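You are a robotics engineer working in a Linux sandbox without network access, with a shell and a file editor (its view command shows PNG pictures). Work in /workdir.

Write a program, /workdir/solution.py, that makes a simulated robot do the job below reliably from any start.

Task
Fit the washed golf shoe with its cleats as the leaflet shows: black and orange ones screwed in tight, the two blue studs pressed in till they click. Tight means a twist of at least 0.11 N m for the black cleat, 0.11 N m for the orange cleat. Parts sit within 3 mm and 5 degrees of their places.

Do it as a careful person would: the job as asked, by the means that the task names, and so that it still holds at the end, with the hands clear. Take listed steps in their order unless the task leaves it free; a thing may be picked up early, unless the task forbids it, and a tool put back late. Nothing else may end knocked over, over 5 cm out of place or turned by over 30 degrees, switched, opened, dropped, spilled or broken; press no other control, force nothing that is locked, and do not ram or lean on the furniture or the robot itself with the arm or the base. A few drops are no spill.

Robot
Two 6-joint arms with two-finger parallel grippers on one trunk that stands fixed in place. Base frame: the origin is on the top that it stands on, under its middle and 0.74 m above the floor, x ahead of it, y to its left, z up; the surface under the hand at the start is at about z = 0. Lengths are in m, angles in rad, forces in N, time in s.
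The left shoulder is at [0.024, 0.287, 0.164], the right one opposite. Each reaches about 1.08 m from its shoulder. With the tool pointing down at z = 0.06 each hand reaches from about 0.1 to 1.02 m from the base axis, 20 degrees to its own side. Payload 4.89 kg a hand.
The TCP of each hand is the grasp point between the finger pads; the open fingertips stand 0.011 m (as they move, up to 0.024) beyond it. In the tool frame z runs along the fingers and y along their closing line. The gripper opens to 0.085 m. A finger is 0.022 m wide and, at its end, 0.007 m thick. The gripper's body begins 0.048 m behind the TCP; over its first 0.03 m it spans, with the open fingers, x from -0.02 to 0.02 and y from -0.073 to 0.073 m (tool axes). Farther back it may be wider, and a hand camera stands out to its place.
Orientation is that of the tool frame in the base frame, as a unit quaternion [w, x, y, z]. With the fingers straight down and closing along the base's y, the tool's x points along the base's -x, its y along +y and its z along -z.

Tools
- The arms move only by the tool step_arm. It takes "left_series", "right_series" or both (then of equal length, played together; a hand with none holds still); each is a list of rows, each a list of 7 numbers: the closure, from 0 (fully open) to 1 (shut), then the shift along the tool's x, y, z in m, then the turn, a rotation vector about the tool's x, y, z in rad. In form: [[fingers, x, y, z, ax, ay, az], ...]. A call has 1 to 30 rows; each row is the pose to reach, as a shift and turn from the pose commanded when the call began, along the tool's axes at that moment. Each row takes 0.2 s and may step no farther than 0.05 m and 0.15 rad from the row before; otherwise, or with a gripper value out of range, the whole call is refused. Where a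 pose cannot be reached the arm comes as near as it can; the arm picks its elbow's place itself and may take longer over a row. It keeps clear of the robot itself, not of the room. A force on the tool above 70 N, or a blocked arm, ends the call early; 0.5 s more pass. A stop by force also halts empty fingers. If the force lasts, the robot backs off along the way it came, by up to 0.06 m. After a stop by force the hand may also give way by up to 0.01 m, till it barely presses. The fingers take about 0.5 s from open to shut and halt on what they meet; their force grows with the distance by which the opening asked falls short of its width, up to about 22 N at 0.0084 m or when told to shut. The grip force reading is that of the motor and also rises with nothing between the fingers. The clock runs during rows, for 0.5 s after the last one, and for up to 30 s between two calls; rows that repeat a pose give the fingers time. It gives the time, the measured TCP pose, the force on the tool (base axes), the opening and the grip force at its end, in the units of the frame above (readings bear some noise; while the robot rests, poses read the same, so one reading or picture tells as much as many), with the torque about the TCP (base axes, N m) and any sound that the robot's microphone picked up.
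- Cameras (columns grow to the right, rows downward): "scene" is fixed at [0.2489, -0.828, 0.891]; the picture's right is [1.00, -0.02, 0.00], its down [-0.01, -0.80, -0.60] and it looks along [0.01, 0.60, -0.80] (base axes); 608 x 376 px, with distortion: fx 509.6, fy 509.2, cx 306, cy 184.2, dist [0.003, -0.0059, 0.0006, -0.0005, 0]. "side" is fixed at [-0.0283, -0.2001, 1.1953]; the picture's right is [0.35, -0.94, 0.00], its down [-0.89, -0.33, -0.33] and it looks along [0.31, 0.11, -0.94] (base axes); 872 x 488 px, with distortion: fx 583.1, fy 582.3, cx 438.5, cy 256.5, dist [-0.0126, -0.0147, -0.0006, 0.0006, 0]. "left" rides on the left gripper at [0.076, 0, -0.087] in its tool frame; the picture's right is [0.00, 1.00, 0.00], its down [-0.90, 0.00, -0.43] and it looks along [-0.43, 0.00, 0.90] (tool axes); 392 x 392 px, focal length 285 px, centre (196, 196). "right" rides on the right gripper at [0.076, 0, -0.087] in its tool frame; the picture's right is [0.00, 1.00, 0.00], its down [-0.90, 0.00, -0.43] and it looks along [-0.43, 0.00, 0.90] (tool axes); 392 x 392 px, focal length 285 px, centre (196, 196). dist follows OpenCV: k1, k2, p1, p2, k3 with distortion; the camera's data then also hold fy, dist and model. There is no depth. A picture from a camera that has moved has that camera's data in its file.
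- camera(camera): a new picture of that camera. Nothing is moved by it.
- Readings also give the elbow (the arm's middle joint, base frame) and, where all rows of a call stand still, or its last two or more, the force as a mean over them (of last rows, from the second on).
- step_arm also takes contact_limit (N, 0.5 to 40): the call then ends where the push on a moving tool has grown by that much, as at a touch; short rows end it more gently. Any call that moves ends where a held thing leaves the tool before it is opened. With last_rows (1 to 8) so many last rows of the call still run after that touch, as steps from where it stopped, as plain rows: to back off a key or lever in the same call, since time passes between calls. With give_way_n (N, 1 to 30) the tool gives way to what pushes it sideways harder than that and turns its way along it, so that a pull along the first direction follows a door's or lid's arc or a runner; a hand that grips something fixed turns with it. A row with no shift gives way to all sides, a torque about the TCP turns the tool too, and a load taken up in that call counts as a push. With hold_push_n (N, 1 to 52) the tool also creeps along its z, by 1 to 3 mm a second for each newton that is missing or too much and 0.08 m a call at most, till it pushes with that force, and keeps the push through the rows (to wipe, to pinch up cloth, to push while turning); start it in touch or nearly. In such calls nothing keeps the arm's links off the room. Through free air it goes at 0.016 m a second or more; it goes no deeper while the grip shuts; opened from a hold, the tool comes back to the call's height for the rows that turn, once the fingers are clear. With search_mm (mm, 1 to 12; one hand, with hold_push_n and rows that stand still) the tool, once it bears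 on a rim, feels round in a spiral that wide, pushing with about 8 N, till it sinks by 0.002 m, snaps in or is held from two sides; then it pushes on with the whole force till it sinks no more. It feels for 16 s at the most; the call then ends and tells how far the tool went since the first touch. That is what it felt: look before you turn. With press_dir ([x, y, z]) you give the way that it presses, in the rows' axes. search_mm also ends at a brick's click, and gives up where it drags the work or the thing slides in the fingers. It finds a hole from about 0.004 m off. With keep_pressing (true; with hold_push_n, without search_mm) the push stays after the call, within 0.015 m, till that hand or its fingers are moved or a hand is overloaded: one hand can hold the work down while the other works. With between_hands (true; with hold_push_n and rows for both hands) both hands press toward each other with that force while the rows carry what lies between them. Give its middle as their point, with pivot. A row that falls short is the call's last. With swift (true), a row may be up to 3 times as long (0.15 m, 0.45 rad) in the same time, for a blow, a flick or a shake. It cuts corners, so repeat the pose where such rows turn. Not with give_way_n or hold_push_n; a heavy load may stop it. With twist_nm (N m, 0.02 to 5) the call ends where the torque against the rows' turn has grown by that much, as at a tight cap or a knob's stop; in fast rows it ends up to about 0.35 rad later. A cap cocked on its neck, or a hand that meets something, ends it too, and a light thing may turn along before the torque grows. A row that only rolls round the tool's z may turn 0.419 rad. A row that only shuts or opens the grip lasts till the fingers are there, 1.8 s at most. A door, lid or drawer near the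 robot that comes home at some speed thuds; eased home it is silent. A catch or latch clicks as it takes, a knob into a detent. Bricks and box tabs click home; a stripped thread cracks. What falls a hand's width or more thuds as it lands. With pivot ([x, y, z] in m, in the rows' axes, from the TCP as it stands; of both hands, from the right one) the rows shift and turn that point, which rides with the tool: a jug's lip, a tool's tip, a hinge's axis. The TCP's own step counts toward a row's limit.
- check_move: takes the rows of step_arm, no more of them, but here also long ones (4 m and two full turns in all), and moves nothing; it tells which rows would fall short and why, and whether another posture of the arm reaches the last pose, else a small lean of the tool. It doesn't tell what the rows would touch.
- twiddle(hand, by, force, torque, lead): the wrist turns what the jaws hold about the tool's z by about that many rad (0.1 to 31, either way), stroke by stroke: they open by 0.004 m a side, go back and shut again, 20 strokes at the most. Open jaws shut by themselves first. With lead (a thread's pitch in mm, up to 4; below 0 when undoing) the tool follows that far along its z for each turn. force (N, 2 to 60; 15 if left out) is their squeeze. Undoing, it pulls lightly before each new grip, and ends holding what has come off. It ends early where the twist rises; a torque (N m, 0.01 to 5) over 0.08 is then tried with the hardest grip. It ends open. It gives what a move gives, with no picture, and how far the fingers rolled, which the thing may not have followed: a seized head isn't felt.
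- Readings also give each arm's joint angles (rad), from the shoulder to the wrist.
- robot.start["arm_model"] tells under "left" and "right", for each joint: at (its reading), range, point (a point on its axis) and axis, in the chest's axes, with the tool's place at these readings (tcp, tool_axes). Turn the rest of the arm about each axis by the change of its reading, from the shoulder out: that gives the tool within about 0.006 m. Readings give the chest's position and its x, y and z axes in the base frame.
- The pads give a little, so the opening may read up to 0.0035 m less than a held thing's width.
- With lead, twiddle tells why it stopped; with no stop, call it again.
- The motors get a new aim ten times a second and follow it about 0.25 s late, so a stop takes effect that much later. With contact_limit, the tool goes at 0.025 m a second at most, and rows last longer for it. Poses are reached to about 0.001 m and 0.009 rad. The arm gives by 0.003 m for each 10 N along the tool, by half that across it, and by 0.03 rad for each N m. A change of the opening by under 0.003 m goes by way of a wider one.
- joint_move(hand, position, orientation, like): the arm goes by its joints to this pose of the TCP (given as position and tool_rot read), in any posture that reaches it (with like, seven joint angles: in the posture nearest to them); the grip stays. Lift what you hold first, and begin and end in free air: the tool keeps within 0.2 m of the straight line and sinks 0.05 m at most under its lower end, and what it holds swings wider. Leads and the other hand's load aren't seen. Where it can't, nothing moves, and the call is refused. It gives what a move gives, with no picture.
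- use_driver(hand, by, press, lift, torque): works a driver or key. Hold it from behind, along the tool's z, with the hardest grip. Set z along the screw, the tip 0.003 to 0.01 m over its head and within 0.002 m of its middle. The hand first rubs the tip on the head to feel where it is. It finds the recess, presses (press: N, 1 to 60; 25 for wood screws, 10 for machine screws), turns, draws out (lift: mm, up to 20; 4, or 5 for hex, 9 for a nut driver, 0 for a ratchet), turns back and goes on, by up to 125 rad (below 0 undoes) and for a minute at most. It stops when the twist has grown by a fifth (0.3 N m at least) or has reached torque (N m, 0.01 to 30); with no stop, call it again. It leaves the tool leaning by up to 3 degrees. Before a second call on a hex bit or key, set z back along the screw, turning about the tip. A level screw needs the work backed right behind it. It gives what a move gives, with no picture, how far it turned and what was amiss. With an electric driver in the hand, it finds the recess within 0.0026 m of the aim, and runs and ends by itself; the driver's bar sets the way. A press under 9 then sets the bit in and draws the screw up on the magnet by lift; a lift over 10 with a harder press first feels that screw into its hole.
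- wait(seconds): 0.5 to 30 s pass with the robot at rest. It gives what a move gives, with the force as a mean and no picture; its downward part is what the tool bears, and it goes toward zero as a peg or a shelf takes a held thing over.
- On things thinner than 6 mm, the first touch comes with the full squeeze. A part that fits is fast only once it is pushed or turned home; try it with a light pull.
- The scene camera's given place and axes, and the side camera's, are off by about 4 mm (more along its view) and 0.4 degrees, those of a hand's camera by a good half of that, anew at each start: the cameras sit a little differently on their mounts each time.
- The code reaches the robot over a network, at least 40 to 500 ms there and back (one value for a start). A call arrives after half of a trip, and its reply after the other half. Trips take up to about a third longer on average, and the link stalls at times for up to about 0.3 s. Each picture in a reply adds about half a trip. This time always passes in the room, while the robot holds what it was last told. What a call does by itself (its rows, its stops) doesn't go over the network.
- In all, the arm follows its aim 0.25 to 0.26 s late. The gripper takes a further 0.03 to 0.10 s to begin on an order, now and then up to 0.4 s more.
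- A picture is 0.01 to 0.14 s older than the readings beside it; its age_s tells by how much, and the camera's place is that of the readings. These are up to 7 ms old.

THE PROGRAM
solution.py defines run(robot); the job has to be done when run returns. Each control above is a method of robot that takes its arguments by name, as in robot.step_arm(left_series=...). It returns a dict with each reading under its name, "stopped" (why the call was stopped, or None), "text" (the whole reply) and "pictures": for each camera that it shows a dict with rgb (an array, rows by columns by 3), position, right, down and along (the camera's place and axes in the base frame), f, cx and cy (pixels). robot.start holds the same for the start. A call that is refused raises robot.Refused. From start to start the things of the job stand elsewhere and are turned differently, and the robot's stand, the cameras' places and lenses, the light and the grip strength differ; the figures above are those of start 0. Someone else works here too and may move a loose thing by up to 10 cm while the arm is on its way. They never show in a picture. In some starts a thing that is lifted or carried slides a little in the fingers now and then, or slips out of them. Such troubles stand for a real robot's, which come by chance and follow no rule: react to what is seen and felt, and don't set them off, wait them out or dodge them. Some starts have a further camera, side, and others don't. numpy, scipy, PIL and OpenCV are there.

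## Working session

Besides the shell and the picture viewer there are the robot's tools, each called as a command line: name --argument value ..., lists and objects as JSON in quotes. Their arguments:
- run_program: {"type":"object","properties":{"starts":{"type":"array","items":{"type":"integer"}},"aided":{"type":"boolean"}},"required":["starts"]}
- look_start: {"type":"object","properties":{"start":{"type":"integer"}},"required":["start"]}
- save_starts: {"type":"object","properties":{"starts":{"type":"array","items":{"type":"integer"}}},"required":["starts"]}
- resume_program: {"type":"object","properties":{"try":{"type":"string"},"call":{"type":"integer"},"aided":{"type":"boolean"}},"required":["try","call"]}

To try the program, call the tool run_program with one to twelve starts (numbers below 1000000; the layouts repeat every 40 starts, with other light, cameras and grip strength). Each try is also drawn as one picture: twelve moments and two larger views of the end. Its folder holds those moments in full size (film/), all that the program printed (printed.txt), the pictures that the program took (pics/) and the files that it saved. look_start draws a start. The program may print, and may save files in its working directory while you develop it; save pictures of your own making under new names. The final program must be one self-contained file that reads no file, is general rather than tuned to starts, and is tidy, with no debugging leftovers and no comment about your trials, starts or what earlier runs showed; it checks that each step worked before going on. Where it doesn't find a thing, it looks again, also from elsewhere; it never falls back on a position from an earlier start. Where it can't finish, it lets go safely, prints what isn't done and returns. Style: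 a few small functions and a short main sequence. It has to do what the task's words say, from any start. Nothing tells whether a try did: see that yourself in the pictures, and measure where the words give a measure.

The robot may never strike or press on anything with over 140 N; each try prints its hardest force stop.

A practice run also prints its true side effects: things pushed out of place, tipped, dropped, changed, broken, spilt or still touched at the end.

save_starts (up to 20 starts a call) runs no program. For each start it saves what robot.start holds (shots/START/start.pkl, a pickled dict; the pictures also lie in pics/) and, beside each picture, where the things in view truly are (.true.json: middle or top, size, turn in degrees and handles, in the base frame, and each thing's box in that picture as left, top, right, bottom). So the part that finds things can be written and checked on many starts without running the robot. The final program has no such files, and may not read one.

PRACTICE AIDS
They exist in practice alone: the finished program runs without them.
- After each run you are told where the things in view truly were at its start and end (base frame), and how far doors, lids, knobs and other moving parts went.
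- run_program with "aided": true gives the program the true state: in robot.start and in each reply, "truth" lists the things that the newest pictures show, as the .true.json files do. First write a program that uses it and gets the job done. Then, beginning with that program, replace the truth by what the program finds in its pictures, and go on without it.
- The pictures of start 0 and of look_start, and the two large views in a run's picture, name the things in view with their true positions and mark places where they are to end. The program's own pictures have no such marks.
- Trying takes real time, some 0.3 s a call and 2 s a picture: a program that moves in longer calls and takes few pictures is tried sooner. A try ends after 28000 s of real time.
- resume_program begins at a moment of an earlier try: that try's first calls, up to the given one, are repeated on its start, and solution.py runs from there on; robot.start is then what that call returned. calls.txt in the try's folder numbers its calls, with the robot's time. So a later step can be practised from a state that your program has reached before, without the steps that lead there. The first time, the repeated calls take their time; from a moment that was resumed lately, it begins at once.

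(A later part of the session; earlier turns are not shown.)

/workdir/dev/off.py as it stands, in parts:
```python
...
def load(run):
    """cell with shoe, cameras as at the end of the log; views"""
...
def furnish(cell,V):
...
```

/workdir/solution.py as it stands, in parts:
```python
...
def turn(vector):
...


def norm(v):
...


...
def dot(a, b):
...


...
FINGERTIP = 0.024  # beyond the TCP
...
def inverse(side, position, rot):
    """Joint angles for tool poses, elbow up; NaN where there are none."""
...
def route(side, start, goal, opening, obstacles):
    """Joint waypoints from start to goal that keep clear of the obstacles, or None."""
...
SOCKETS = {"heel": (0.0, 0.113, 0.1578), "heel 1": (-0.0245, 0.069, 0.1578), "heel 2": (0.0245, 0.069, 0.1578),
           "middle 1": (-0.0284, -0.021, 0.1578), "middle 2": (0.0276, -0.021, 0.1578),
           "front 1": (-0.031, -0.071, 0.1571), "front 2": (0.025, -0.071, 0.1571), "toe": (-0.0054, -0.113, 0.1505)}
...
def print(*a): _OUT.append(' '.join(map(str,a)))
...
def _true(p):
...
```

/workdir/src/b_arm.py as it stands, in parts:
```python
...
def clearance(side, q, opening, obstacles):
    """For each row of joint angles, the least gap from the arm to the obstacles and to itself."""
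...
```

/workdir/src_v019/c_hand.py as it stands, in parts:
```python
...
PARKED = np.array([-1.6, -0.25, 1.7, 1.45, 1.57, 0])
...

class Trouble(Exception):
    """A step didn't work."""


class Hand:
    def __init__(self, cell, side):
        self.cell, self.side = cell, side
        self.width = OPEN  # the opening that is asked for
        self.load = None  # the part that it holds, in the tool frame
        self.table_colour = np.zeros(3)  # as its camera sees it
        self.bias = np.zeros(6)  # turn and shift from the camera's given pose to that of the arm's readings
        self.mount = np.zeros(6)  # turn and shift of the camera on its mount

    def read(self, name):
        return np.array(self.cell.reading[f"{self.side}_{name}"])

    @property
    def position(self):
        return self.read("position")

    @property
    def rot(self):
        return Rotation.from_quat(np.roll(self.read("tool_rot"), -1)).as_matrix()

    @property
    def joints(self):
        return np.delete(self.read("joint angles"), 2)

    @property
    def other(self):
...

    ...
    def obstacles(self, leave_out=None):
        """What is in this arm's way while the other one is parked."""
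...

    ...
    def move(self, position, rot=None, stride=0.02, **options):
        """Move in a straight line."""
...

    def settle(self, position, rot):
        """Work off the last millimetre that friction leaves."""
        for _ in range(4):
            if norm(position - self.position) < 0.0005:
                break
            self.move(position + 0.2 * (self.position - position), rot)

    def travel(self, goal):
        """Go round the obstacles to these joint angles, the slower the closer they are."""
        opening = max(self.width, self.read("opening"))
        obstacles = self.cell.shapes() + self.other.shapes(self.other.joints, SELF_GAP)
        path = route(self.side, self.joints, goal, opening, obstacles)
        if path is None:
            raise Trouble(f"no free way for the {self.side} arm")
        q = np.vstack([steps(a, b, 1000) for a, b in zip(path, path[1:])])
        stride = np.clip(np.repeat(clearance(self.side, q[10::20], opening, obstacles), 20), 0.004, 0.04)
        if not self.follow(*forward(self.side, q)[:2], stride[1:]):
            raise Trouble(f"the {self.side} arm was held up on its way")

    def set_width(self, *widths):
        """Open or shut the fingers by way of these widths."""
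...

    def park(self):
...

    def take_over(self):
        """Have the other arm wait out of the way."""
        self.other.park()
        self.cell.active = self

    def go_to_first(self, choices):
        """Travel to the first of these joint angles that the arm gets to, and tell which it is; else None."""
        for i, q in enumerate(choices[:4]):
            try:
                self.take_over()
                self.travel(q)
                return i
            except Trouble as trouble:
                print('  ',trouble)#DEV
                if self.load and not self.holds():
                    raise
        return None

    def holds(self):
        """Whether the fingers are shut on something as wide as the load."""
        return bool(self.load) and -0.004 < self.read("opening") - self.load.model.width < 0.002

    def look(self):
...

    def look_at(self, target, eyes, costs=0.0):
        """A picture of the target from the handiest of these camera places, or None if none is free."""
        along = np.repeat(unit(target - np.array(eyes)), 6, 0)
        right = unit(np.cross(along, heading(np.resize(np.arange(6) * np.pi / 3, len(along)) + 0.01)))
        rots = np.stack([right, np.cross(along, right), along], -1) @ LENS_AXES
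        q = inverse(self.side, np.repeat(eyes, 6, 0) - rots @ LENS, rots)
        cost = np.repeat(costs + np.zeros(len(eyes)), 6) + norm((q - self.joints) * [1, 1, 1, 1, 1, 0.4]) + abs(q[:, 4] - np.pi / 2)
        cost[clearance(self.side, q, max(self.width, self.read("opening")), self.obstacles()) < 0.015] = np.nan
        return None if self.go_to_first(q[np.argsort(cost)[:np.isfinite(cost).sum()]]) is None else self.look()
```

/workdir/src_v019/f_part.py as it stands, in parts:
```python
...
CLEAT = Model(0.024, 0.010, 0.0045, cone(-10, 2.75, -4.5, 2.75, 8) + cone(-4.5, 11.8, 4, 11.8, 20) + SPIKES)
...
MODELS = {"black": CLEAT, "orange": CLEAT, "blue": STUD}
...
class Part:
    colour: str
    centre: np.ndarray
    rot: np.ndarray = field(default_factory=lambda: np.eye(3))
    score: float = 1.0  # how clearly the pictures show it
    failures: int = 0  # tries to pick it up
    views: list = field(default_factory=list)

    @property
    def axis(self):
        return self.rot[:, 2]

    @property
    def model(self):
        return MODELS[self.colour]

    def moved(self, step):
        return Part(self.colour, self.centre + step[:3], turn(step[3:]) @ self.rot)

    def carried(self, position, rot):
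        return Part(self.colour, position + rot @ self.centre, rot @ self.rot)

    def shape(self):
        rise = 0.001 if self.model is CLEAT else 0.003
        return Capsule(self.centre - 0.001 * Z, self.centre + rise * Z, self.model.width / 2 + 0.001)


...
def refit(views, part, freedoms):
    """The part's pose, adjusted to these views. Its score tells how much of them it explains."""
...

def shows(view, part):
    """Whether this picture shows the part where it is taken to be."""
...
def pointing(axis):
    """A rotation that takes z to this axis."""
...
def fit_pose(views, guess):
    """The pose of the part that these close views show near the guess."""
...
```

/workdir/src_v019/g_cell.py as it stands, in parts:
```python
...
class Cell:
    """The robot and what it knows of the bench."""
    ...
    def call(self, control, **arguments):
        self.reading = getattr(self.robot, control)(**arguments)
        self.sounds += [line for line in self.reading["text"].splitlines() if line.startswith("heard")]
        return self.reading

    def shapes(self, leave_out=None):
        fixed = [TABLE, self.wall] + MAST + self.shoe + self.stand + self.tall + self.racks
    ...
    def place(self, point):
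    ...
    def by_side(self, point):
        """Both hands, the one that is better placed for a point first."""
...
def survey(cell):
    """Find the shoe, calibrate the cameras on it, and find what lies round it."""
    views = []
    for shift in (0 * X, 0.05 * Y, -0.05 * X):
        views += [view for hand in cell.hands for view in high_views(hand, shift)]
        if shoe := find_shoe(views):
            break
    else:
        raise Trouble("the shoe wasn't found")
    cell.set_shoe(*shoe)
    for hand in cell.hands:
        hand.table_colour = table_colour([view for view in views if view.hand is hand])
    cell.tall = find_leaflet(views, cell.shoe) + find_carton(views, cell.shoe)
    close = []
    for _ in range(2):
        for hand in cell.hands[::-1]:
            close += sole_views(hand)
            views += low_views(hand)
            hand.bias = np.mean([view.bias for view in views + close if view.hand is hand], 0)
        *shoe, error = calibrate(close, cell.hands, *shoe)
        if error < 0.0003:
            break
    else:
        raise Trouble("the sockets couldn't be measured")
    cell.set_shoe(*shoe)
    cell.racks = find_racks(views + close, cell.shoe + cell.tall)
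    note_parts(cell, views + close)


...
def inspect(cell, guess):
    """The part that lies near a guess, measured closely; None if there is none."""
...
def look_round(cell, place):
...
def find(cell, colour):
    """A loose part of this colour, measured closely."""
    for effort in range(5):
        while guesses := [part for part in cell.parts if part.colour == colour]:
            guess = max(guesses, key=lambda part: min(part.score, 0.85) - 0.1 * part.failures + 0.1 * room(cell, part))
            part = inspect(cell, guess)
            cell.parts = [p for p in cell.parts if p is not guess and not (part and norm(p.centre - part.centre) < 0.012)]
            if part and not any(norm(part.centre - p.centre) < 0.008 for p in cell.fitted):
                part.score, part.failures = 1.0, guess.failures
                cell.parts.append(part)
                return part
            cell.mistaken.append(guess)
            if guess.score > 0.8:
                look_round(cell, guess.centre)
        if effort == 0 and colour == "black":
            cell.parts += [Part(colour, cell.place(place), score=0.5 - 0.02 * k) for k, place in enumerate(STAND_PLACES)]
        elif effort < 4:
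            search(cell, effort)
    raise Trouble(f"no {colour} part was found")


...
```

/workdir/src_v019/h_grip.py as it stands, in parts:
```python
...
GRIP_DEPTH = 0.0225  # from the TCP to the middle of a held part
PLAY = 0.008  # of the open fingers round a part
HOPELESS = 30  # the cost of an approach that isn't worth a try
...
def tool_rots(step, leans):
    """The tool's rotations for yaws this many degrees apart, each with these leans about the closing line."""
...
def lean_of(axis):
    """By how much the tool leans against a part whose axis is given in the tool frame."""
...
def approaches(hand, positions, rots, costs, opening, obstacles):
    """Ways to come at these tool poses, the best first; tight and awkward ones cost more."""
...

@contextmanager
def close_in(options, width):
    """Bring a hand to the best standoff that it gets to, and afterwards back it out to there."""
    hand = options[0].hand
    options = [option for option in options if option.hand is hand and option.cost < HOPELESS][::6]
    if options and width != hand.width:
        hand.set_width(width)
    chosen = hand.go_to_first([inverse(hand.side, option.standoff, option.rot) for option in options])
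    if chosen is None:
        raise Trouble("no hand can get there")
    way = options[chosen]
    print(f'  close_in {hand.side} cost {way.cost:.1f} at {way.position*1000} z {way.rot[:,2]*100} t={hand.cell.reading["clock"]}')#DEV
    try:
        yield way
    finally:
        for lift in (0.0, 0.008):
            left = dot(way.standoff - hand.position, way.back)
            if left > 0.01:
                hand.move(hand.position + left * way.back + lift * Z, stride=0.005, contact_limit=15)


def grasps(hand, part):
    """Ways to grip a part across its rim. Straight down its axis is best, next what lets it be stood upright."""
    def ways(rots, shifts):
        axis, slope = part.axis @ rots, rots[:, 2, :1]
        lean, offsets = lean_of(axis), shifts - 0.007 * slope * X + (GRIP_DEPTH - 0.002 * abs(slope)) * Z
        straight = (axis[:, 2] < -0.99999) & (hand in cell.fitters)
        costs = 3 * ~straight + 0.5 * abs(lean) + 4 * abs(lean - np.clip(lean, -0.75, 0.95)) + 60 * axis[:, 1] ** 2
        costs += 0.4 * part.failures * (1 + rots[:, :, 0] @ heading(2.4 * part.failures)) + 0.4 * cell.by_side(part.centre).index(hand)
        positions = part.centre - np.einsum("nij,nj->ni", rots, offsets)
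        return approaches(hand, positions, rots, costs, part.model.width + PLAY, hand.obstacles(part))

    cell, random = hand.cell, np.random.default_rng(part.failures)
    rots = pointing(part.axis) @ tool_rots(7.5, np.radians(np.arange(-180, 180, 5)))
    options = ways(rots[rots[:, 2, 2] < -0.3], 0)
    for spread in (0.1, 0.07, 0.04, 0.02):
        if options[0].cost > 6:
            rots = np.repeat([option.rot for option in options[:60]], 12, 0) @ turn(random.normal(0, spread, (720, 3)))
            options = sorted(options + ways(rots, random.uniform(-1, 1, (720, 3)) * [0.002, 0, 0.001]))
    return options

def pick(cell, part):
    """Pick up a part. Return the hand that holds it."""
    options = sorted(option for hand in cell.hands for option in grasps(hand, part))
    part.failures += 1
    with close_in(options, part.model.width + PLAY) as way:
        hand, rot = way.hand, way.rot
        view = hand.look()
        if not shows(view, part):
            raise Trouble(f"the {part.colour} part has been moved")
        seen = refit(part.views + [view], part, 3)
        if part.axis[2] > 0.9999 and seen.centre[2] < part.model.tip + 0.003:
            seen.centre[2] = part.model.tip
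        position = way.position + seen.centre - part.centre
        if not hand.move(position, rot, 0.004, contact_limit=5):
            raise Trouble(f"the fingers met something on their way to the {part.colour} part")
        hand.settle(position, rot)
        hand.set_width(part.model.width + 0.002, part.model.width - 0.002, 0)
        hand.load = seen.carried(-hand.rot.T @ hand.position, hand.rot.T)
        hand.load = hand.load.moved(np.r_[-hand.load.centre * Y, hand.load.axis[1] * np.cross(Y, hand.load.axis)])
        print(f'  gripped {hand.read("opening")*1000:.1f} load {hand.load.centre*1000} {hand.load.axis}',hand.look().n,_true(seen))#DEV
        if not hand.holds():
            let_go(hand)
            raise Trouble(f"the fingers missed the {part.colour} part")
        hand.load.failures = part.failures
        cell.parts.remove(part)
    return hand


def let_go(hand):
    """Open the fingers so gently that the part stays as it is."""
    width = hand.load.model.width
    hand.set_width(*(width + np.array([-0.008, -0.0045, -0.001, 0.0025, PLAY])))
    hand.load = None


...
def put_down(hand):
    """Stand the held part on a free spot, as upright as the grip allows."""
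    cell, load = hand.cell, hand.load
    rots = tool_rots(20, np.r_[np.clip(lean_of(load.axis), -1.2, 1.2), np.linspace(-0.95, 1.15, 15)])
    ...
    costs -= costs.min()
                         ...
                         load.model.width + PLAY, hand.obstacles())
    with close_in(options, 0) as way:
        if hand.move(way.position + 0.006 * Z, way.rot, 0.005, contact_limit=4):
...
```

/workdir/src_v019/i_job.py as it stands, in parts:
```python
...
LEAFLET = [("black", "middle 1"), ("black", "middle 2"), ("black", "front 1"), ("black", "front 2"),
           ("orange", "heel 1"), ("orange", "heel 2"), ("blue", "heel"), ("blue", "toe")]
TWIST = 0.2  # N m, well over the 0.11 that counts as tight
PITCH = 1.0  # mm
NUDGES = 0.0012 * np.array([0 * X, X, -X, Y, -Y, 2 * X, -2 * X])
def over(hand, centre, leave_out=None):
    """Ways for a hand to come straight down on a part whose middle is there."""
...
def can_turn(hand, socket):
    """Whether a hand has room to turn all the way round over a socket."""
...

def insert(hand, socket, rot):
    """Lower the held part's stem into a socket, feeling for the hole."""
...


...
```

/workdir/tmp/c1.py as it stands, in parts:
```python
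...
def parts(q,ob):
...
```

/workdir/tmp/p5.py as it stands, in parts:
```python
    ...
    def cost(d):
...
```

```bash
cd /workdir; python - <<'EOF'
def sub(f,a,b,n=1):
    s=open(f).read(); assert s.count(a)>=1,(f,a); assert n!=1 or s.count(a)==1,(f,a,s.count(a)); open(f,'w').write(s.replace(a,b))
f='src/c_hand.py'
sub(f,'''class Trouble(Exception):
    """A step didn't work."""
''','''class Trouble(Exception):
    """A step didn't work, and may be tried again."""


class Missing(Exception):
    """A thing wasn't found from anywhere."""
''')
sub(f,'''        self.load = None  # the part that it holds, in the tool frame
''','''        self.load = None  # the part that it holds, in the tool frame
        self.trail = [PARKED]  # the waypoints of its last route
''')
sub(f,'''        path = route(self.side, self.joints, goal, opening, obstacles)
        if path is None:
            raise Trouble(f"no free way for the {self.side} arm")
''','''        for effort in range(4):
            if (path := route(self.side, self.joints, goal, opening, obstacles, self.trail, effort)) is not None:
                break
        else:
            raise Trouble(f"no free way for the {self.side} arm")
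        if effort: print('   effort',effort,len(path))#DEV
        self.trail = np.vstack([path, PARKED])
''')
sub(f,'''    def go_to_first(self, choices):
        """Travel to the first of these joint angles that the arm gets to, and tell which it is; else None."""
        for i, q in enumerate(choices[:4]):
            try:
                self.take_over()
                self.travel(q)
                return i
            except Trouble as trouble:
                print('  ',trouble)#DEV
                if self.load and not self.holds():
                    raise
        return None

    def holds(self):
        """Whether the fingers are shut on something as wide as the load."""
        return bool(self.load) and -0.004 < self.read("opening") - self.load.model.width < 0.002
''','''    def reaches(self, goal):
        """Have the other arm wait out of the way, and travel to these joint angles. Tell whether that worked."""
        self.check_load()
        try:
            self.other.park()
            self.cell.active = self
            self.travel(goal)
            return True
        except Trouble as trouble:
            print('  ',trouble)#DEV
            return False
        finally:
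            self.check_load()

    def holds(self):
        """Whether the fingers are shut on something as wide as the load."""
        return bool(self.load) and -0.004 < self.read("opening") - self.load.model.width < 0.002

    def check_load(self):
        if self.load and not self.holds():
            raise Trouble(f"the {self.load.colour} part has slipped out of the fingers")
''')
sub(f,'''    def take_over(self):
        """Have the other arm wait out of the way."""
        self.other.park()
        self.cell.active = self

''','')
sub(f,'''        return None if self.go_to_first(q[np.argsort(cost)[:np.isfinite(cost).sum()]]) is None else self.look()
''','''        return self.look() if any(self.reaches(q[i]) for i in np.argsort(cost)[:3] if np.isfinite(cost[i])) else None
''')
f='src/f_part.py'
sub(f,'''    failures: int = 0  # tries to pick it up
''','''    tried: list = field(default_factory=list)  # the approaches by which a hand has gone for it
''')
sub(f,'''        return Part(self.colour, position + rot @ self.centre, rot @ self.rot)
''','''        return Part(self.colour, position + rot @ self.centre, rot @ self.rot, tried=self.tried)
''')
sub(f,'''        return Part(self.colour, self.centre + step[:3], turn(step[3:]) @ self.rot)
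''','''        return Part(self.colour, self.centre + step[:3], turn(step[3:]) @ self.rot, tried=self.tried)
''')
f='src/g_cell.py'
sub(f,'''        self.reading = getattr(self.robot, control)(**arguments)
''','''        try:
            self.reading = getattr(self.robot, control)(**arguments)
        except self.robot.Refused as refusal:
            raise Trouble(f"{control} was refused ({refusal})") from refusal
''')
sub(f,'''raise Trouble("the shoe wasn't found")''','''raise Missing("the shoe wasn't found")''')
sub(f,'''raise Trouble("the sockets couldn't be measured")''','''raise Missing("the sockets couldn't be measured")''')
sub(f,'''raise Trouble(f"no {colour} part was found")''','''raise Missing(f"no {colour} part was found")''')
sub(f,'''0.1 * part.failures''','''0.05 * len(part.tried)''')
sub(f,'''part.score, part.failures = 1.0, guess.failures''','''part.score, part.tried = 1.0, guess.tried''')
f='src/h_grip.py'
s=open(f).read()
a=s.index('@contextmanager'); b=s.index('def let_go(')
s=s[:a]+'''@contextmanager
def close_in(cell, options, width):
    """Bring a hand to the best standoff that it gets to, and afterwards back it out to there."""
    choices = [[o for o in options if o.hand is hand and o.cost < HOPELESS][:24:8] for hand in cell.hands]
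    for way in sorted(choices[0] + choices[1]):
        hand = way.hand
        if width != hand.width:
            hand.set_width(width)
        if hand.reaches(inverse(hand.side, way.standoff, way.rot)):
            break
    else:
        raise Trouble("no hand can get there")
    print(f'  close_in {hand.side} cost {way.cost:.1f} at {way.position*1000} z {way.rot[:,2]*100} t={hand.cell.reading["clock"]}')#DEV
    try:
        yield way
    finally:
        for lift in (0.0, 0.008):
            left = dot(way.standoff - hand.position, way.back)
            if left > 0.01:
                hand.move(hand.position + left * way.back + lift * Z, stride=0.005, contact_limit=15)


def grasps(hand, part):
    """Ways to grip a part across its rim. Straight down its axis is best, next what lets it be stood upright."""
    def ways(rots, shifts):
        axis, slope = part.axis @ rots, rots[:, 2, :1]
        lean, offsets = lean_of(axis), shifts - 0.007 * slope * X + (GRIP_DEPTH - 0.002 * abs(slope)) * Z
        straight = (axis[:, 2] < -0.99999) & part.upright & (hand in cell.fitters)
        costs = 3 * ~straight + 0.5 * abs(lean) + 4 * abs(lean - np.clip(lean, -0.75, 0.95)) + 60 * axis[:, 1] ** 2
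        costs += 0.4 * cell.by_side(part.centre).index(hand)
        for old in part.tried:
            alike = dot(rots.transpose(0, 2, 1), old.rot.T)
            costs += 2 * (alike[:, 1] * alike[:, 2]) ** 16 + 0.3 * (1 + alike[:, 0]) + 0.3 * (old.hand is hand)
        positions = part.centre - np.einsum("nij,nj->ni", rots, offsets)
        return approaches(hand, positions, rots, costs, part.model.width + PLAY, hand.obstacles(part))

    cell, random = hand.cell, np.random.default_rng()
    rots = pointing(part.axis) @ tool_rots(7.5, np.radians(np.arange(-180, 180, 5)))
    options = ways(rots[rots[:, 2, 2] < -0.3], 0)
    for spread in (0.1, 0.07, 0.04, 0.02):
        if options[0].cost > 6:
            rots = np.repeat([option.rot for option in options[:60]], 12, 0) @ turn(random.normal(0, spread, (720, 3)))
            options = sorted(options + ways(rots, random.uniform(-1, 1, (720, 3)) * [0.002, 0, 0.001]))
    return options


def pick(cell, part):
    """Pick up a part. Return the hand that holds it."""
    options = sorted(option for hand in cell.hands for option in grasps(hand, part))
    part.tried.append(options[0])
    with close_in(cell, options, part.model.width + PLAY) as way:
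        hand, rot, part.tried[-1] = way.hand, way.rot, way
        view = hand.look()
        if not shows(view, part):
            raise Trouble(f"the {part.colour} part has been moved")
        seen = refit(part.views + [view], part, 3)
        if part.upright and seen.centre[2] < part.model.tip + 0.003:
            seen.centre[2] = part.model.tip
        position = way.position + seen.centre - part.centre
        if not hand.move(position, rot, 0.004, contact_limit=5):
            print(f'  stopped {(hand.position-position)*1000} f {hand.read("wrist_force")}')#DEV
            raise Trouble(f"the fingers met something on their way to the {part.colour} part")
        hand.settle(position, rot)
        print(f'  settled {(hand.position-position)*1000}')#DEV
        hand.set_width(part.model.width + 0.002, part.model.width - 0.002, 0)
        hand.load = seen.carried(-hand.rot.T @ hand.position, hand.rot.T)
        hand.load = hand.load.moved(np.r_[-hand.load.centre * Y, hand.load.axis[1] * np.cross(Y, hand.load.axis)])
        print(f'  gripped {hand.read("opening")*1000:.1f} load {hand.load.centre*1000} {hand.load.axis}',hand.look().n,_true(seen))#DEV
        if not hand.holds():
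            let_go(hand)
            raise Trouble(f"the fingers missed the {part.colour} part")
        cell.parts.remove(part)
    return hand


'''+s[b:]
s=s.replace('with close_in(options, 0) as way:','with close_in(cell, options, 0) as way:')
s=s.replace('''        if not hand.holds():
            raise Trouble(f"the {load.colour} part slipped away")
        part = load.carried(hand.position, hand.rot)
        part.failures = load.failures
        print(f'  put down {(hand.position-way.position)*1000} tilt {np.degrees(np.arccos(part.axis[2])):.0f}')#DEV
        cell.parts.append(part)
''','''        hand.check_load()
        cell.parts.append(load.carried(hand.position, hand.rot))
        print(f'  put down {(hand.position-way.position)*1000} tilt {np.degrees(np.arccos(min(1,cell.parts[-1].axis[2]))):.0f}')#DEV
''')
open(f,'w').write(s)
sub('src/f_part.py','''    @property
    def model(self):''','''    @property
    def upright(self):
        return self.axis[2] > 0.9999

    @property
    def model(self):''')
f='src/i_job.py'
s=open(f).read()
s=s[:s.index('def insert(')]+'''def feel(hand, position, rot):
    """Come straight down through a place till the held part meets something, and tell the hand's height there."""
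    hand.move(hand.position + max(0, position[2] + 0.005 - hand.position[2]) * Z, rot)
    hand.move(position + 0.005 * Z, rot, 0.005, contact_limit=6)
    hand.settle(position + 0.005 * Z, rot)
    hand.move(position - 0.008 * Z, rot, 0.002, contact_limit=4)
    print(f'  feel {(hand.position-position)*1000} f {hand.read("wrist_force")}')#DEV
    hand.check_load()
    return hand.position[2]


def insert(hand, socket, rot):
    """Feel with the held part's stem for the top of a socket, and then for its hole."""
    on_top = socket + hand.load.model.tip * Z - rot @ hand.load.centre
    on_top[2] = feel(hand, on_top + 0.0075 * rot @ Y, rot)
    if not any(feel(hand, on_top + rot @ nudge, rot) < on_top[2] - 0.0017 for nudge in NUDGES):
        raise Trouble(f"the {hand.load.colour} part didn't go into its socket")


def screw(hand, socket):
    """Turn the cleat between the fingers. Tell whether it got tight, with the fingertips clear of the socket."""
    for _ in range(2):
        text = hand.cell.call("twiddle", hand=hand.side, by=30, lead=PITCH, torque=TWIST)["text"]
        hand.load, hand.width = None, max(float(hand.read("opening")), CLEAT.width + PLAY)
        print(f'  screwed {hand.position*1000} {hand.read("opening")}')#DEV
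        if "stopped" in text:
            break
    return "rose to the torque asked for" in text and hand.position[2] > socket[2] + FINGERTIP


def press(hand, force):
    """Press the stud under the hand home. Tell whether it has clicked in and not come out since."""
    hand.move(hand.position - 0.012 * Z, stride=0.001, contact_limit=force)
    print(f'  pressed {hand.position*1000} f {hand.read("wrist_force")}')#DEV
    if hand.load:
        let_go(hand)
    clicks = [sound for sound in hand.cell.sounds if "snap" in sound or "pop" in sound]
    return bool(clicks) and "snap" in clicks[-1]


def fetch(cell, colour):
    """Get a part, straight along the fingers, into a hand that can work the socket. Return that hand."""
    for _ in range(5):
        part = find(cell, colour)
        hand = pick(cell, part)
        if hand in cell.fitters and part.upright and hand.load.axis[2] < -0.9995:
            return hand
        put_down(hand)
    raise Trouble(f"no {colour} part stands so that it can be picked up straight")


def fit_new(cell, colour, socket):
    """Fetch a part, put it into the socket and fasten it. Tell whether that felt right."""
    hand = fetch(cell, colour)
    with close_in(cell, over(hand, socket + hand.load.model.tip * Z), 0) as way:
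        if not shows(hand.look(), hand.load.carried(hand.position, hand.rot)):
            raise Trouble(f"the {colour} part has shifted in the fingers")
        cell.sounds.clear()
        insert(hand, socket, way.rot)
        return screw(hand, socket) if hand.load.model is CLEAT else press(hand, 6)


def fasten_again(cell, part, socket):
    """Fasten a part that stands in its socket. Tell whether that felt right."""
    cleat = part.model is CLEAT
    options = sorted(option for hand in cell.fitters for option in over(hand, part.centre, part))
    with close_in(cell, options, CLEAT.width + PLAY if cleat else 0) as way:
        position = way.position + (0 if cleat else 0.014) * Z
        if not way.hand.move(position, way.rot, 0.004, contact_limit=5):
            return False
        way.hand.settle(position, way.rot)
        return screw(way.hand, socket) if cleat else press(way.hand, 11)


def recover(cell):
    """Get the hand empty after trouble; if a part has fallen, look for it."""
    hand = cell.active
    if hand.holds():
        put_down(hand)
    elif hand.load:
        let_go(hand)
        look_round(cell, hand.position)


def fit_socket(cell, colour, socket):
    """Give a socket its part, and see that this sits flush. Tell whether it worked."""
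    home = Part(colour, socket + MODELS[colour].underside * Z)
    cell.fitters = [hand for hand in cell.hands if can_turn(hand, socket)] or cell.hands
    standing = None
    for _ in range(14):
        try:
            recover(cell)
            fast = fasten_again(cell, standing, socket) if standing else fit_new(cell, colour, socket)
            seen = inspect(cell, home)
            standing = seen if seen and seen.upright and norm((seen.centre - home.centre)[:2]) < 0.003 else None
            if standing and fast and standing.centre[2] < home.centre[2] + 0.002:
                cell.fitted.append(home)
                return True
            if seen and not standing:
                cell.parts.append(seen)
        except Trouble as trouble:
            print(f"Trying again: {trouble}.")
    return False


def leave(cell):
    """Put down anything that is held and take the hands clear."""
    for _ in range(3):
        try:
            recover(cell)
            for hand in cell.hands:
                hand.park()
            return
        except Trouble as trouble:
            print(f"While clearing away: {trouble}.")


def run(robot):
    cell, to_do = Cell(robot), list(LEAFLET)
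    try:
        survey(cell)
        while to_do and fit_socket(cell, to_do[0][0], cell.place(SOCKETS[to_do[0][1]])):
            to_do.pop(0)
    except (Trouble, Missing) as reason:
        print(f"Stopped: {reason}.")
    leave(cell)
    print("Not done: " + ", ".join(f"{colour} in {name}" for colour, name in to_do) if to_do else "All cleats and studs are fitted.")
'''
open(f,'w').write(s)
EOF
grep -n "failures\|go_to_first\|take_over" src/*.py; dev/build.sh; python -m pyflakes solution.py 2>/dev/null | head
```

```text
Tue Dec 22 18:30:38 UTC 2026
```

```bash
cd /workdir; python - <<'EOF'
def sub(f,a,b,n=1):
    s=open(f).read(); assert s.count(a)>=1,(f,a); assert n!=1 or s.count(a)==1,(f,a,s.count(a)); open(f,'w').write(s.replace(a,b))
sub('src/h_grip.py','np.random.default_rng()','np.random.default_rng(len(part.tried))')
sub('src/c_hand.py','''            if norm(position - self.position) < 0.0005:
                break
            self.move(position + 0.2 * (self.position - position), rot)
''','''            error = self.position - position
            if norm(error) < 0.0005 or not self.move(position + 0.2 * error, rot, contact_limit=6):
                break
''')
sub('src/i_job.py','''            standing = seen if seen and seen.upright and norm((seen.centre - home.centre)[:2]) < 0.003 else None
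            if standing and fast and standing.centre[2] < home.centre[2] + 0.002:
                cell.fitted.append(home)
                return True
            if seen and not standing:
''','''            in_socket = seen and seen.upright and norm((seen.centre - home.centre)[:2]) < 0.003
            if fast and in_socket and seen.centre[2] < home.centre[2] + 0.002:
                cell.fitted.append(home)
                return True
            standing = seen if in_socket else home if fast else None
            if seen and not standing:
''')
EOF
dev/build.sh; cat > tmp/smoke.py <<'EOF'
exec(open('dev/off.py').read())
cell,V=load('runs/019_start9'); furnish(cell,V)
cell.reading=V[56].read
part=fit_pose(V[53:56],Part('black',np.array([.2515,.064,.011])))
cell.parts=[p for p in cell.parts if norm(p.centre-part.centre)>.01]+[part]
for i in range(4):
    o=min(o for h in cell.hands for o in grasps(h,part)); print(o.hand.side,o.cost,o.position,o.rot[:,2],o.rot[:,0],clearance(o.hand.side,inverse(o.hand.side,o.position,o.rot)[None],.032,o.hand.obstacles(part))); part.tried.append(o)
EOF
python tmp/smoke.py
```

```text
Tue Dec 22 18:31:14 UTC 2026
leaflet 0.81572974 [ 0.456 -0.332  0.   ] 3.5
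carton 0.90909094 [0.626 0.474 0.   ]
rack 0.83566624 [ 0.288 -0.344  0.   ] 0.0
rack 0.8100859 [0.288 0.184 0.   ] 0.0
parts bla [ 402 -109   11] 1.00; bla [404  40  11] 0.99; bla [ 150 -179   11] 0.99; bla [252  64  11] 0.95; bla [ 570 -770   11] 0.72; ora [384 176  11] 1.05; ora [ 376 -429   11] 1.02; blu [190 -17  11] 1.04; blu [ 280 -471   11] 1.02;
right 5.599607910619504 [0.253 0.075 0.029] [-0.022 -0.677 -0.736] [ 0.157 -0.729  0.666] [0.001]
right 6.36447311695937 [0.251 0.074 0.031] [ 0.013 -0.464 -0.886] [-0.404 -0.813  0.42 ] [0.001]
left 6.714571500351785 [0.254 0.072 0.032] [-0.031 -0.453 -0.891] [-0.469  0.794 -0.388] [0.002]
right 7.550998951022271 [0.254 0.079 0.027] [-0.295 -0.806 -0.514] [-0.471 -0.346  0.812] [0.001]
```

run_program --starts '[2,9,46,64,76,119,52,45,51,68,75,41]' --aided true

```text
start 2: the program ran to its end; ended at 1692 s after 491 calls; force stops 0; side effects: none; picture: runs/020_start2/film.png
truly, at the start (base frame, m): black cleat middle [0.332, 0.377, 0.01], turned -104.0 degrees; black cleat middle [0.4, 0.185, 0.01], turned -72.0 degrees; black cleat middle [0.369, -0.26, 0.01], turned -177.0 degrees; black cleat middle [0.3, -0.064, 0.01], turned 155.0 degrees; orange cleat middle [0.476, 0.306, 0.01], turned -39.0 degrees; orange cleat middle [0.382, -0.313, 0.01], turned -7.0 degrees; blue push-in stud middle [0.143, 0.247, 0.009], turned 147.0 degrees; blue push-in stud middle [0.405, 0.033, 0.009], turned -139.0 degrees; golf shoe middle [0.308, 0.069, 0.105], turned -90.0 degrees; shoelace carton middle [0.618, 0.64, 0.03], turned -97.0 degrees
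truly, at the end (base frame, m): black cleat middle [0.28, 0.048, 0.162], turned 175.0 degrees; black cleat middle [0.333, -0.002, 0.161], turned -65.0 degrees; black cleat middle [0.336, 0.048, 0.162], turned -159.0 degrees; black cleat middle [0.277, -0.002, 0.161], turned 160.0 degrees; orange cleat middle [0.283, 0.138, 0.162], turned -45.0 degrees; orange cleat middle [0.332, 0.138, 0.162], turned 62.0 degrees; blue push-in stud middle [0.303, -0.044, 0.154], turned 169.0 degrees; blue push-in stud middle [0.308, 0.182, 0.161], turned -124.0 degrees
Trying again: the blue part has slipped out of the fingers.
All cleats and studs are fitted.

start 9: the program ran to its end; ended at 1547 s after 441 calls; force stops 0; side effects: none; picture: runs/020_start9/film.png
truly, at the start (base frame, m): black cleat middle [0.405, 0.04, 0.01], turned -60.0 degrees; black cleat middle [0.251, 0.064, 0.009], turned -82.0 degrees; black cleat middle [0.401, -0.11, 0.01], turned 46.0 degrees; black cleat middle [0.15, -0.181, 0.01], turned -84.0 degrees; orange cleat middle [0.384, 0.176, 0.01], turned 130.0 degrees; orange cleat middle [0.377, -0.431, 0.01], turned -53.0 degrees; blue push-in stud middle [0.191, -0.019, 0.009], turned -64.0 degrees; blue push-in stud middle [0.28, -0.473, 0.009], turned 18.0 degrees; leaflet middle [0.551, -0.323, 0.133], turned -86.0 degrees; golf shoe middle [0.308, -0.081, 0.105], turned -90.0 degrees
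truly, at the end (base frame, m): black cleat middle [0.336, -0.102, 0.162], turned -72.0 degrees; black cleat middle [0.333, -0.152, 0.161], turned -159.0 degrees; black cleat middle [0.277, -0.152, 0.161], turned -39.0 degrees; black cleat middle [0.28, -0.102, 0.162], turned -83.0 degrees; orange cleat middle [0.332, -0.012, 0.162], turned 103.0 degrees; orange cleat middle [0.283, -0.012, 0.162], turned 2.0 degrees; blue push-in stud middle [0.308, 0.032, 0.161], turned -70.0 degrees; blue push-in stud middle [0.303, -0.194, 0.154], turned 49.0 degrees
solution.py:25: RuntimeWarning: invalid value encountered in divide
  return v / norm(v)[..., None]
solution.py:674: RuntimeWarning: invalid value encountered in cast
  pixels = np.int32(np.round(16 * (self.FINE * pixels - 0.5)))
Trying again: the fingers met something on their way to the black part.
All cleats and studs are fitted.

start 46: the program ran to its end; ended at 2291 s after 562 calls; force stops 0; side effects: none; picture: runs/020_start46/film.png
truly, at the start (base frame, m): black cleat middle [0.335, -0.042, 0.01], turned 134.0 degrees; black cleat middle [0.081, -0.01, 0.01], turned 19.0 degrees; black cleat middle [0.301, -0.139, 0.01], turned 67.0 degrees; black cleat middle [0.178, -0.234, 0.01], turned -22.0 degrees; orange cleat middle [0.107, -0.175, 0.01], turned -92.0 degrees; orange cleat middle [0.238, -0.428, 0.01], turned 162.0 degrees; blue push-in stud middle [0.278, 0.151, 0.009], turned -145.0 degrees; blue push-in stud middle [0.111, -0.307, 0.009], turned 69.0 degrees; leaflet middle [0.451, -0.331, 0.133], turned -92.0 degrees; golf shoe middle [0.208, -0.081, 0.105], turned -90.0 degrees
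truly, at the end (base frame, m): black cleat middle [0.18, -0.102, 0.162], turned 74.0 degrees; black cleat middle [0.177, -0.152, 0.161], turned -28.0 degrees; black cleat middle [0.236, -0.102, 0.162], turned -115.0 degrees; black cleat middle [0.233, -0.152, 0.161], turned 47.0 degrees; orange cleat middle [0.183, -0.012, 0.162], turned -149.0 degrees; orange cleat middle [0.232, -0.012, 0.162], turned -96.0 degrees; blue push-in stud middle [0.208, 0.032, 0.161], turned 176.0 degrees; blue push-in stud middle [0.203, -0.194, 0.154], turned 63.0 degrees
Trying again: the black part has slipped out of the fingers.
Trying again: the fingers missed the black part.
Trying again: the fingers missed the black part.
All cleats and studs are fitted.

start 64: the program ran to its end; ended at 1610 s after 459 calls; force stops 0; side effects: none; picture: runs/020_start64/film.png
truly, at the start (base frame, m): black cleat middle [0.299, 0.301, 0.01], turned 26.0 degrees; black cleat middle [0.067, 0.243, 0.01], turned 175.0 degrees; black cleat middle [0.286, -0.303, 0.01], turned -170.0 degrees; black cleat middle [0.072, 0.041, 0.01], turned 173.0 degrees; orange cleat middle [0.149, 0.044, 0.01], turned -173.0 degrees; blue push-in stud middle [0.289, 0.089, 0.009], turned -48.0 degrees; blue push-in stud middle [0.22, -0.127, 0.009], turned 10.0 degrees; leaflet middle [0.475, -0.325, 0.133], turned -80.0 degrees
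truly, at the end (base frame, m): black cleat middle [0.236, -0.002, 0.162], turned 2.0 degrees; black cleat middle [0.18, -0.002, 0.162], turned 170.0 degrees; black cleat middle [0.177, -0.052, 0.161], turned -84.0 degrees; black cleat middle [0.233, -0.052, 0.161], turned 139.0 degrees; orange cleat middle [0.232, 0.088, 0.162], turned -104.0 degrees; orange cleat middle [0.183, 0.088, 0.162], turned -179.0 degrees; blue push-in stud middle [0.203, -0.094, 0.154], turned 54.0 degrees; blue push-in stud middle [0.208, 0.132, 0.161], turned 123.0 degrees
Trying again: the fingers met something on their way to the orange part.
All cleats and studs are fitted.

start 76: the program ran to its end; ended at 1775 s after 469 calls; force stops 0; side effects: none; picture: runs/020_start76/film.png
truly, at the start (base frame, m): black cleat middle [0.223, -0.142, 0.01], turned -165.0 degrees; black cleat middle [0.046, 0.192, 0.01], turned 81.0 degrees; black cleat middle [0.22, -0.198, 0.01], turned -58.0 degrees; black cleat middle [0.029, -0.278, 0.01], turned 15.0 degrees; orange cleat middle [0.116, -0.099, 0.01], turned 74.0 degrees; orange cleat middle [0.08, 0.011, 0.01], turned 87.0 degrees; blue push-in stud middle [0.291, -0.454, 0.009], turned -28.0 degrees; leaflet middle [0.467, -0.366, 0.133], turned -101.0 degrees; golf shoe middle [0.208, -0.081, 0.105], turned -90.0 degrees
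truly, at the end (base frame, m): black cleat middle [0.177, -0.152, 0.161], turned -107.0 degrees; black cleat middle [0.236, -0.102, 0.162], turned 31.0 degrees; black cleat middle [0.233, -0.152, 0.161], turned 84.0 degrees; black cleat middle [0.18, -0.102, 0.162], turned 63.0 degrees; orange cleat middle [0.184, -0.012, 0.162], turned 124.0 degrees; orange cleat middle [0.233, -0.012, 0.162], turned 92.0 degrees; blue push-in stud middle [0.208, 0.032, 0.161], turned -133.0 degrees; blue push-in stud middle [0.203, -0.194, 0.154], turned 28.0 degrees
All cleats and studs are fitted.

start 119: the program ran to its end; ended at 8626 s after 2555 calls; force stops 20, the hardest at 123 N; side effects: golf shoe tipped; picture: runs/020_start119/film.png
truly, at the start (base frame, m): black cleat middle [0.27, 0.018, 0.01], turned 105.0 degrees; black cleat middle [0.137, 0.13, 0.01], turned -66.0 degrees; black cleat middle [0.328, 0.031, 0.01], turned 31.0 degrees; black cleat middle [0.223, -0.035, 0.011], turned 75.0 degrees; orange cleat middle [0.265, 0.458, 0.01], turned 78.0 degrees; orange cleat middle [0.118, -0.197, 0.01], turned -144.0 degrees; blue push-in stud middle [0.203, 0.04, 0.009], turned 145.0 degrees; blue push-in stud middle [0.269, -0.268, 0.009], turned -175.0 degrees; golf shoe middle [0.258, 0.069, 0.105], turned -90.0 degrees; leaflet middle [0.486, -0.168, 0.133], turned -84.0 degrees
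truly, at the end (base frame, m): black cleat middle [0.319, 0.017, 0.075], turned 95.0 degrees; black cleat middle [0.299, 0.007, 0.126], turned -101.0 degrees; black cleat middle [0.284, -0.039, 0.114], turned -92.0 degrees; black cleat middle [0.303, -0.029, 0.062], turned -110.0 degrees; orange cleat middle [0.344, 0.099, 0.104], turned 62.0 degrees; orange cleat middle [0.326, 0.089, 0.149], turned -108.0 degrees; blue push-in stud middle [0.203, 0.04, 0.009], turned 145.0 degrees; blue push-in stud middle [0.269, -0.268, 0.009], turned -175.0 degrees
Trying again: the fingers met something on their way to the black part.
Trying again: the orange part has slipped out of the fingers.
Trying again: the orange part didn't go into its socket.
Trying again: the orange part has slipped out of the fingers.
Trying again: the orange part has slipped out of the fingers.
Trying again: the orange part has slipped out of the fingers.
Trying again: the orange part has slipped out of the fingers.
Trying again: the orange part has been moved.
Trying again: the orange part has slipped out of the fingers.
Trying again: the orange part has slipped out of the fingers.
Trying again: the orange part has slipped out of the fingers.
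Trying again: the orange part has been moved.
Trying again: no hand can get there.
Not done: orange in heel 2, blue in heel, blue in toe

start 52: the program ran to its end; ended at 1554 s after 425 calls; force stops 0; side effects: none; picture: runs/020_start52/film.png
truly, at the start (base frame, m): black cleat middle [0.133, 0.275, 0.01], turned -115.0 degrees; black cleat middle [0.197, 0.037, 0.01], turned -30.0 degrees; black cleat middle [0.153, -0.229, 0.01], turned -172.0 degrees; black cleat middle [0.203, -0.214, 0.01], turned -79.0 degrees; orange cleat middle [0.297, 0.13, 0.011], turned -67.0 degrees; orange cleat middle [0.403, -0.126, 0.01], turned -146.0 degrees; blue push-in stud middle [0.247, -0.101, 0.009], turned -61.0 degrees; blue push-in stud middle [0.14, -0.191, 0.009], turned -175.0 degrees; golf shoe middle [0.308, -0.081, 0.105], turned -90.0 degrees; leaflet middle [0.577, -0.344, 0.133], turned -87.0 degrees; cleat rack middle [0.288, 0.185, 0.007], turned -90.0 degrees
truly, at the end (base frame, m): black cleat middle [0.333, -0.152, 0.161], turned -85.0 degrees; black cleat middle [0.28, -0.102, 0.162], turned -30.0 degrees; black cleat middle [0.277, -0.152, 0.161], turned -163.0 degrees; black cleat middle [0.336, -0.102, 0.162], turned -80.0 degrees; orange cleat middle [0.332, -0.012, 0.162], turned -21.0 degrees; orange cleat middle [0.283, -0.012, 0.162], turned -92.0 degrees; blue push-in stud middle [0.303, -0.194, 0.154], turned -29.0 degrees; blue push-in stud middle [0.308, 0.032, 0.161], turned -145.0 degrees
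All cleats and studs are fitted.

start 45: the program ran to its end; ended at 1796 s after 523 calls; force stops 0; side effects: none; picture: runs/020_start45/film.png
truly, at the start (base frame, m): black cleat middle [0.349, 0.018, 0.01], turned -172.0 degrees; black cleat middle [0.066, -0.103, 0.01], turned 41.0 degrees; black cleat middle [0.142, -0.151, 0.01], turned 171.0 degrees; black cleat middle [0.318, -0.285, 0.01], turned 29.0 degrees; orange cleat middle [0.343, -0.167, 0.01], turned 139.0 degrees; orange cleat middle [0.135, -0.1, 0.01], turned 173.0 degrees; blue push-in stud middle [0.164, 0.237, 0.009], turned 124.0 degrees; blue push-in stud middle [0.258, -0.147, 0.009], turned -136.0 degrees; golf shoe middle [0.258, -0.081, 0.105], turned -90.0 degrees; leaflet middle [0.516, -0.468, 0.133], turned -74.0 degrees; cleat rack middle [0.238, 0.185, 0.007], turned -90.0 degrees
truly, at the end (base frame, m): black cleat middle [0.283, -0.152, 0.161], turned -150.0 degrees; black cleat middle [0.23, -0.102, 0.162], turned 21.0 degrees; black cleat middle [0.286, -0.102, 0.162], turned -156.0 degrees; black cleat middle [0.227, -0.152, 0.161], turned 31.0 degrees; orange cleat middle [0.282, -0.012, 0.162], turned -37.0 degrees; orange cleat middle [0.233, -0.012, 0.162], turned -178.0 degrees; blue push-in stud middle [0.253, -0.194, 0.154], turned -74.0 degrees; blue push-in stud middle [0.258, 0.032, 0.161], turned 89.0 degrees
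Trying again: the orange part has slipped out of the fingers.
Trying again: the blue part has slipped out of the fingers.
All cleats and studs are fitted.

start 51: the program ran to its end; ended at 2125 s after 534 calls; force stops 0; side effects: none; picture: runs/020_start51/film.png
truly, at the start (base frame, m): black cleat middle [0.082, 0.191, 0.01], turned -144.0 degrees; black cleat middle [0.452, 0.07, 0.01], turned -156.0 degrees; black cleat middle [0.334, 0.014, 0.01], turned 32.0 degrees; black cleat middle [0.23, -0.241, 0.01], turned -160.0 degrees; orange cleat middle [0.459, -0.009, 0.01], turned 74.0 degrees; orange cleat middle [0.144, -0.175, 0.01], turned -83.0 degrees; blue push-in stud middle [0.069, 0.137, 0.009], turned 40.0 degrees; blue push-in stud middle [0.217, -0.312, 0.009], turned 164.0 degrees; golf shoe middle [0.258, -0.131, 0.105], turned -90.0 degrees; shoelace carton middle [0.568, 0.44, 0.03], turned -97.0 degrees
truly, at the end (base frame, m): black cleat middle [0.23, -0.152, 0.162], turned -180.0 degrees; black cleat middle [0.227, -0.202, 0.161], turned -87.0 degrees; black cleat middle [0.286, -0.152, 0.162], turned 26.0 degrees; black cleat middle [0.283, -0.202, 0.161], turned 114.0 degrees; orange cleat middle [0.282, -0.062, 0.162], turned 101.0 degrees; orange cleat middle [0.233, -0.062, 0.162], turned -64.0 degrees; blue push-in stud middle [0.258, -0.018, 0.161], turned -12.0 degrees; blue push-in stud middle [0.253, -0.244, 0.154], turned -124.0 degrees; golf shoe middle [0.258, -0.131, 0.105], turned -90.0 degrees; stud rack middle [0.238, -0.395, 0.007], turned -90.0 degrees; leaflet middle [0.493, -0.536, 0.133], turned -77.0 degrees; cleat rack middle [0.238, 0.135, 0.007], turned -90.0 degrees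; folded teal t-shirt middle [0.04, 1.025, 0.031], turned -89.0 degrees
Trying again: the black part has slipped out of the fingers.
Trying again: the black part has slipped out of the fingers.
Trying again: the black part has slipped out of the fingers.
While clearing away: no free way for the right arm.
While clearing away: no free way for the right arm.
While clearing away: no free way for the right arm.
All cleats and studs are fitted.

start 68: the program ran to its end; ended at 1311 s after 367 calls; force stops 0; side effects: none; picture: runs/020_start68/film.png
truly, at the start (base frame, m): black cleat middle [0.125, 0.006, 0.01], turned -121.0 degrees; black cleat middle [0.377, 0.371, 0.01], turned -47.0 degrees; black cleat middle [0.332, -0.301, 0.01], turned 167.0 degrees; black cleat middle [0.323, -0.215, 0.01], turned -102.0 degrees; orange cleat middle [0.102, 0.134, 0.01], turned 72.0 degrees; orange cleat middle [0.123, -0.222, 0.01], turned -150.0 degrees; blue push-in stud middle [0.152, 0.139, 0.009], turned 120.0 degrees; blue push-in stud middle [0.265, -0.013, 0.009], turned 93.0 degrees; leaflet middle [0.513, -0.312, 0.133], turned -104.0 degrees; golf shoe middle [0.258, 0.069, 0.105], turned -90.0 degrees; stud rack middle [0.238, -0.195, 0.007], turned -90.0 degrees
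truly, at the end (base frame, m): black cleat middle [0.286, 0.048, 0.162], turned -104.0 degrees; black cleat middle [0.23, 0.048, 0.162], turned -127.0 degrees; black cleat middle [0.227, -0.002, 0.161], turned -153.0 degrees; black cleat middle [0.283, -0.002, 0.161], turned -54.0 degrees; orange cleat middle [0.282, 0.138, 0.162], turned 105.0 degrees; orange cleat middle [0.233, 0.138, 0.162], turned -110.0 degrees; blue push-in stud middle [0.258, 0.182, 0.161], turned 142.0 degrees; blue push-in stud middle [0.253, -0.044, 0.154], turned 159.0 degrees
All cleats and studs are fitted.

start 75: the program ran to its end; ended at 2230 s after 696 calls; force stops 0; side effects: none; picture: runs/020_start75/film.png
truly, at the start (base frame, m): black cleat middle [0.244, 0.374, 0.01], turned 3.0 degrees; black cleat middle [0.3, 0.175, 0.016], turned 150.0 degrees; black cleat middle [0.18, -0.322, 0.01], turned 2.0 degrees; black cleat middle [0.289, -0.144, 0.01], turned 71.0 degrees; orange cleat middle [0.484, 0.105, 0.01], turned 154.0 degrees; orange cleat middle [0.286, -0.075, 0.01], turned 109.0 degrees; blue push-in stud middle [0.126, 0.181, 0.009], turned -26.0 degrees; blue push-in stud middle [0.192, 0.07, 0.009], turned -27.0 degrees; golf shoe middle [0.308, 0.019, 0.105], turned -90.0 degrees; leaflet middle [0.547, -0.279, 0.133], turned -92.0 degrees
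truly, at the end (base frame, m): black cleat middle [0.28, -0.002, 0.162], turned -19.0 degrees; black cleat middle [0.333, -0.052, 0.161], turned -171.0 degrees; black cleat middle [0.277, -0.052, 0.161], turned 118.0 degrees; black cleat middle [0.336, -0.002, 0.162], turned 130.0 degrees; orange cleat middle [0.283, 0.088, 0.162], turned 172.0 degrees; orange cleat middle [0.332, 0.088, 0.162], turned -174.0 degrees; blue push-in stud middle [0.303, -0.094, 0.154], turned 23.0 degrees; blue push-in stud middle [0.308, 0.132, 0.161], turned -20.0 degrees
Trying again: the black part has slipped out of the fingers.
Trying again: the orange part didn't go into its socket.
Trying again: the blue part has slipped out of the fingers.
Trying again: the blue part has slipped out of the fingers.
All cleats and studs are fitted.

start 41: the program ran to its end; ended at 153 s after 51 calls; force stops 0; side effects: none; picture: runs/020_start41/film.png
truly, at the start (base frame, m): black cleat middle [0.085, -0.041, 0.01], turned -64.0 degrees; black cleat middle [0.304, 0.112, 0.01], turned -86.0 degrees; black cleat middle [0.308, -0.257, 0.01], turned -133.0 degrees; black cleat middle [0.158, -0.204, 0.01], turned 117.0 degrees; orange cleat middle [0.305, -0.136, 0.01], turned 8.0 degrees; orange cleat middle [0.001, -0.246, 0.01], turned -117.0 degrees; blue push-in stud middle [0.08, 0.026, 0.009], turned -48.0 degrees; blue push-in stud middle [0.322, -0.33, 0.009], turned -75.0 degrees; golf shoe middle [0.208, -0.131, 0.105], turned -90.0 degrees
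truly, at the end (base frame, m): black cleat middle [0.085, -0.041, 0.01], turned -64.0 degrees; black cleat middle [0.304, 0.112, 0.01], turned -86.0 degrees; black cleat middle [0.308, -0.257, 0.01], turned -133.0 degrees; black cleat middle [0.158, -0.204, 0.01], turned 117.0 degrees; orange cleat middle [0.305, -0.136, 0.01], turned 8.0 degrees; orange cleat middle [0.001, -0.246, 0.01], turned -117.0 degrees; blue push-in stud middle [0.08, 0.026, 0.009], turned -48.0 degrees; blue push-in stud middle [0.322, -0.33, 0.009], turned -75.0 degrees
Stopped: the sockets couldn't be measured.
Not done: black in middle 1, black in middle 2, black in front 1, black in front 2, orange in heel 1, orange in heel 2, blue in heel, blue in toe
```

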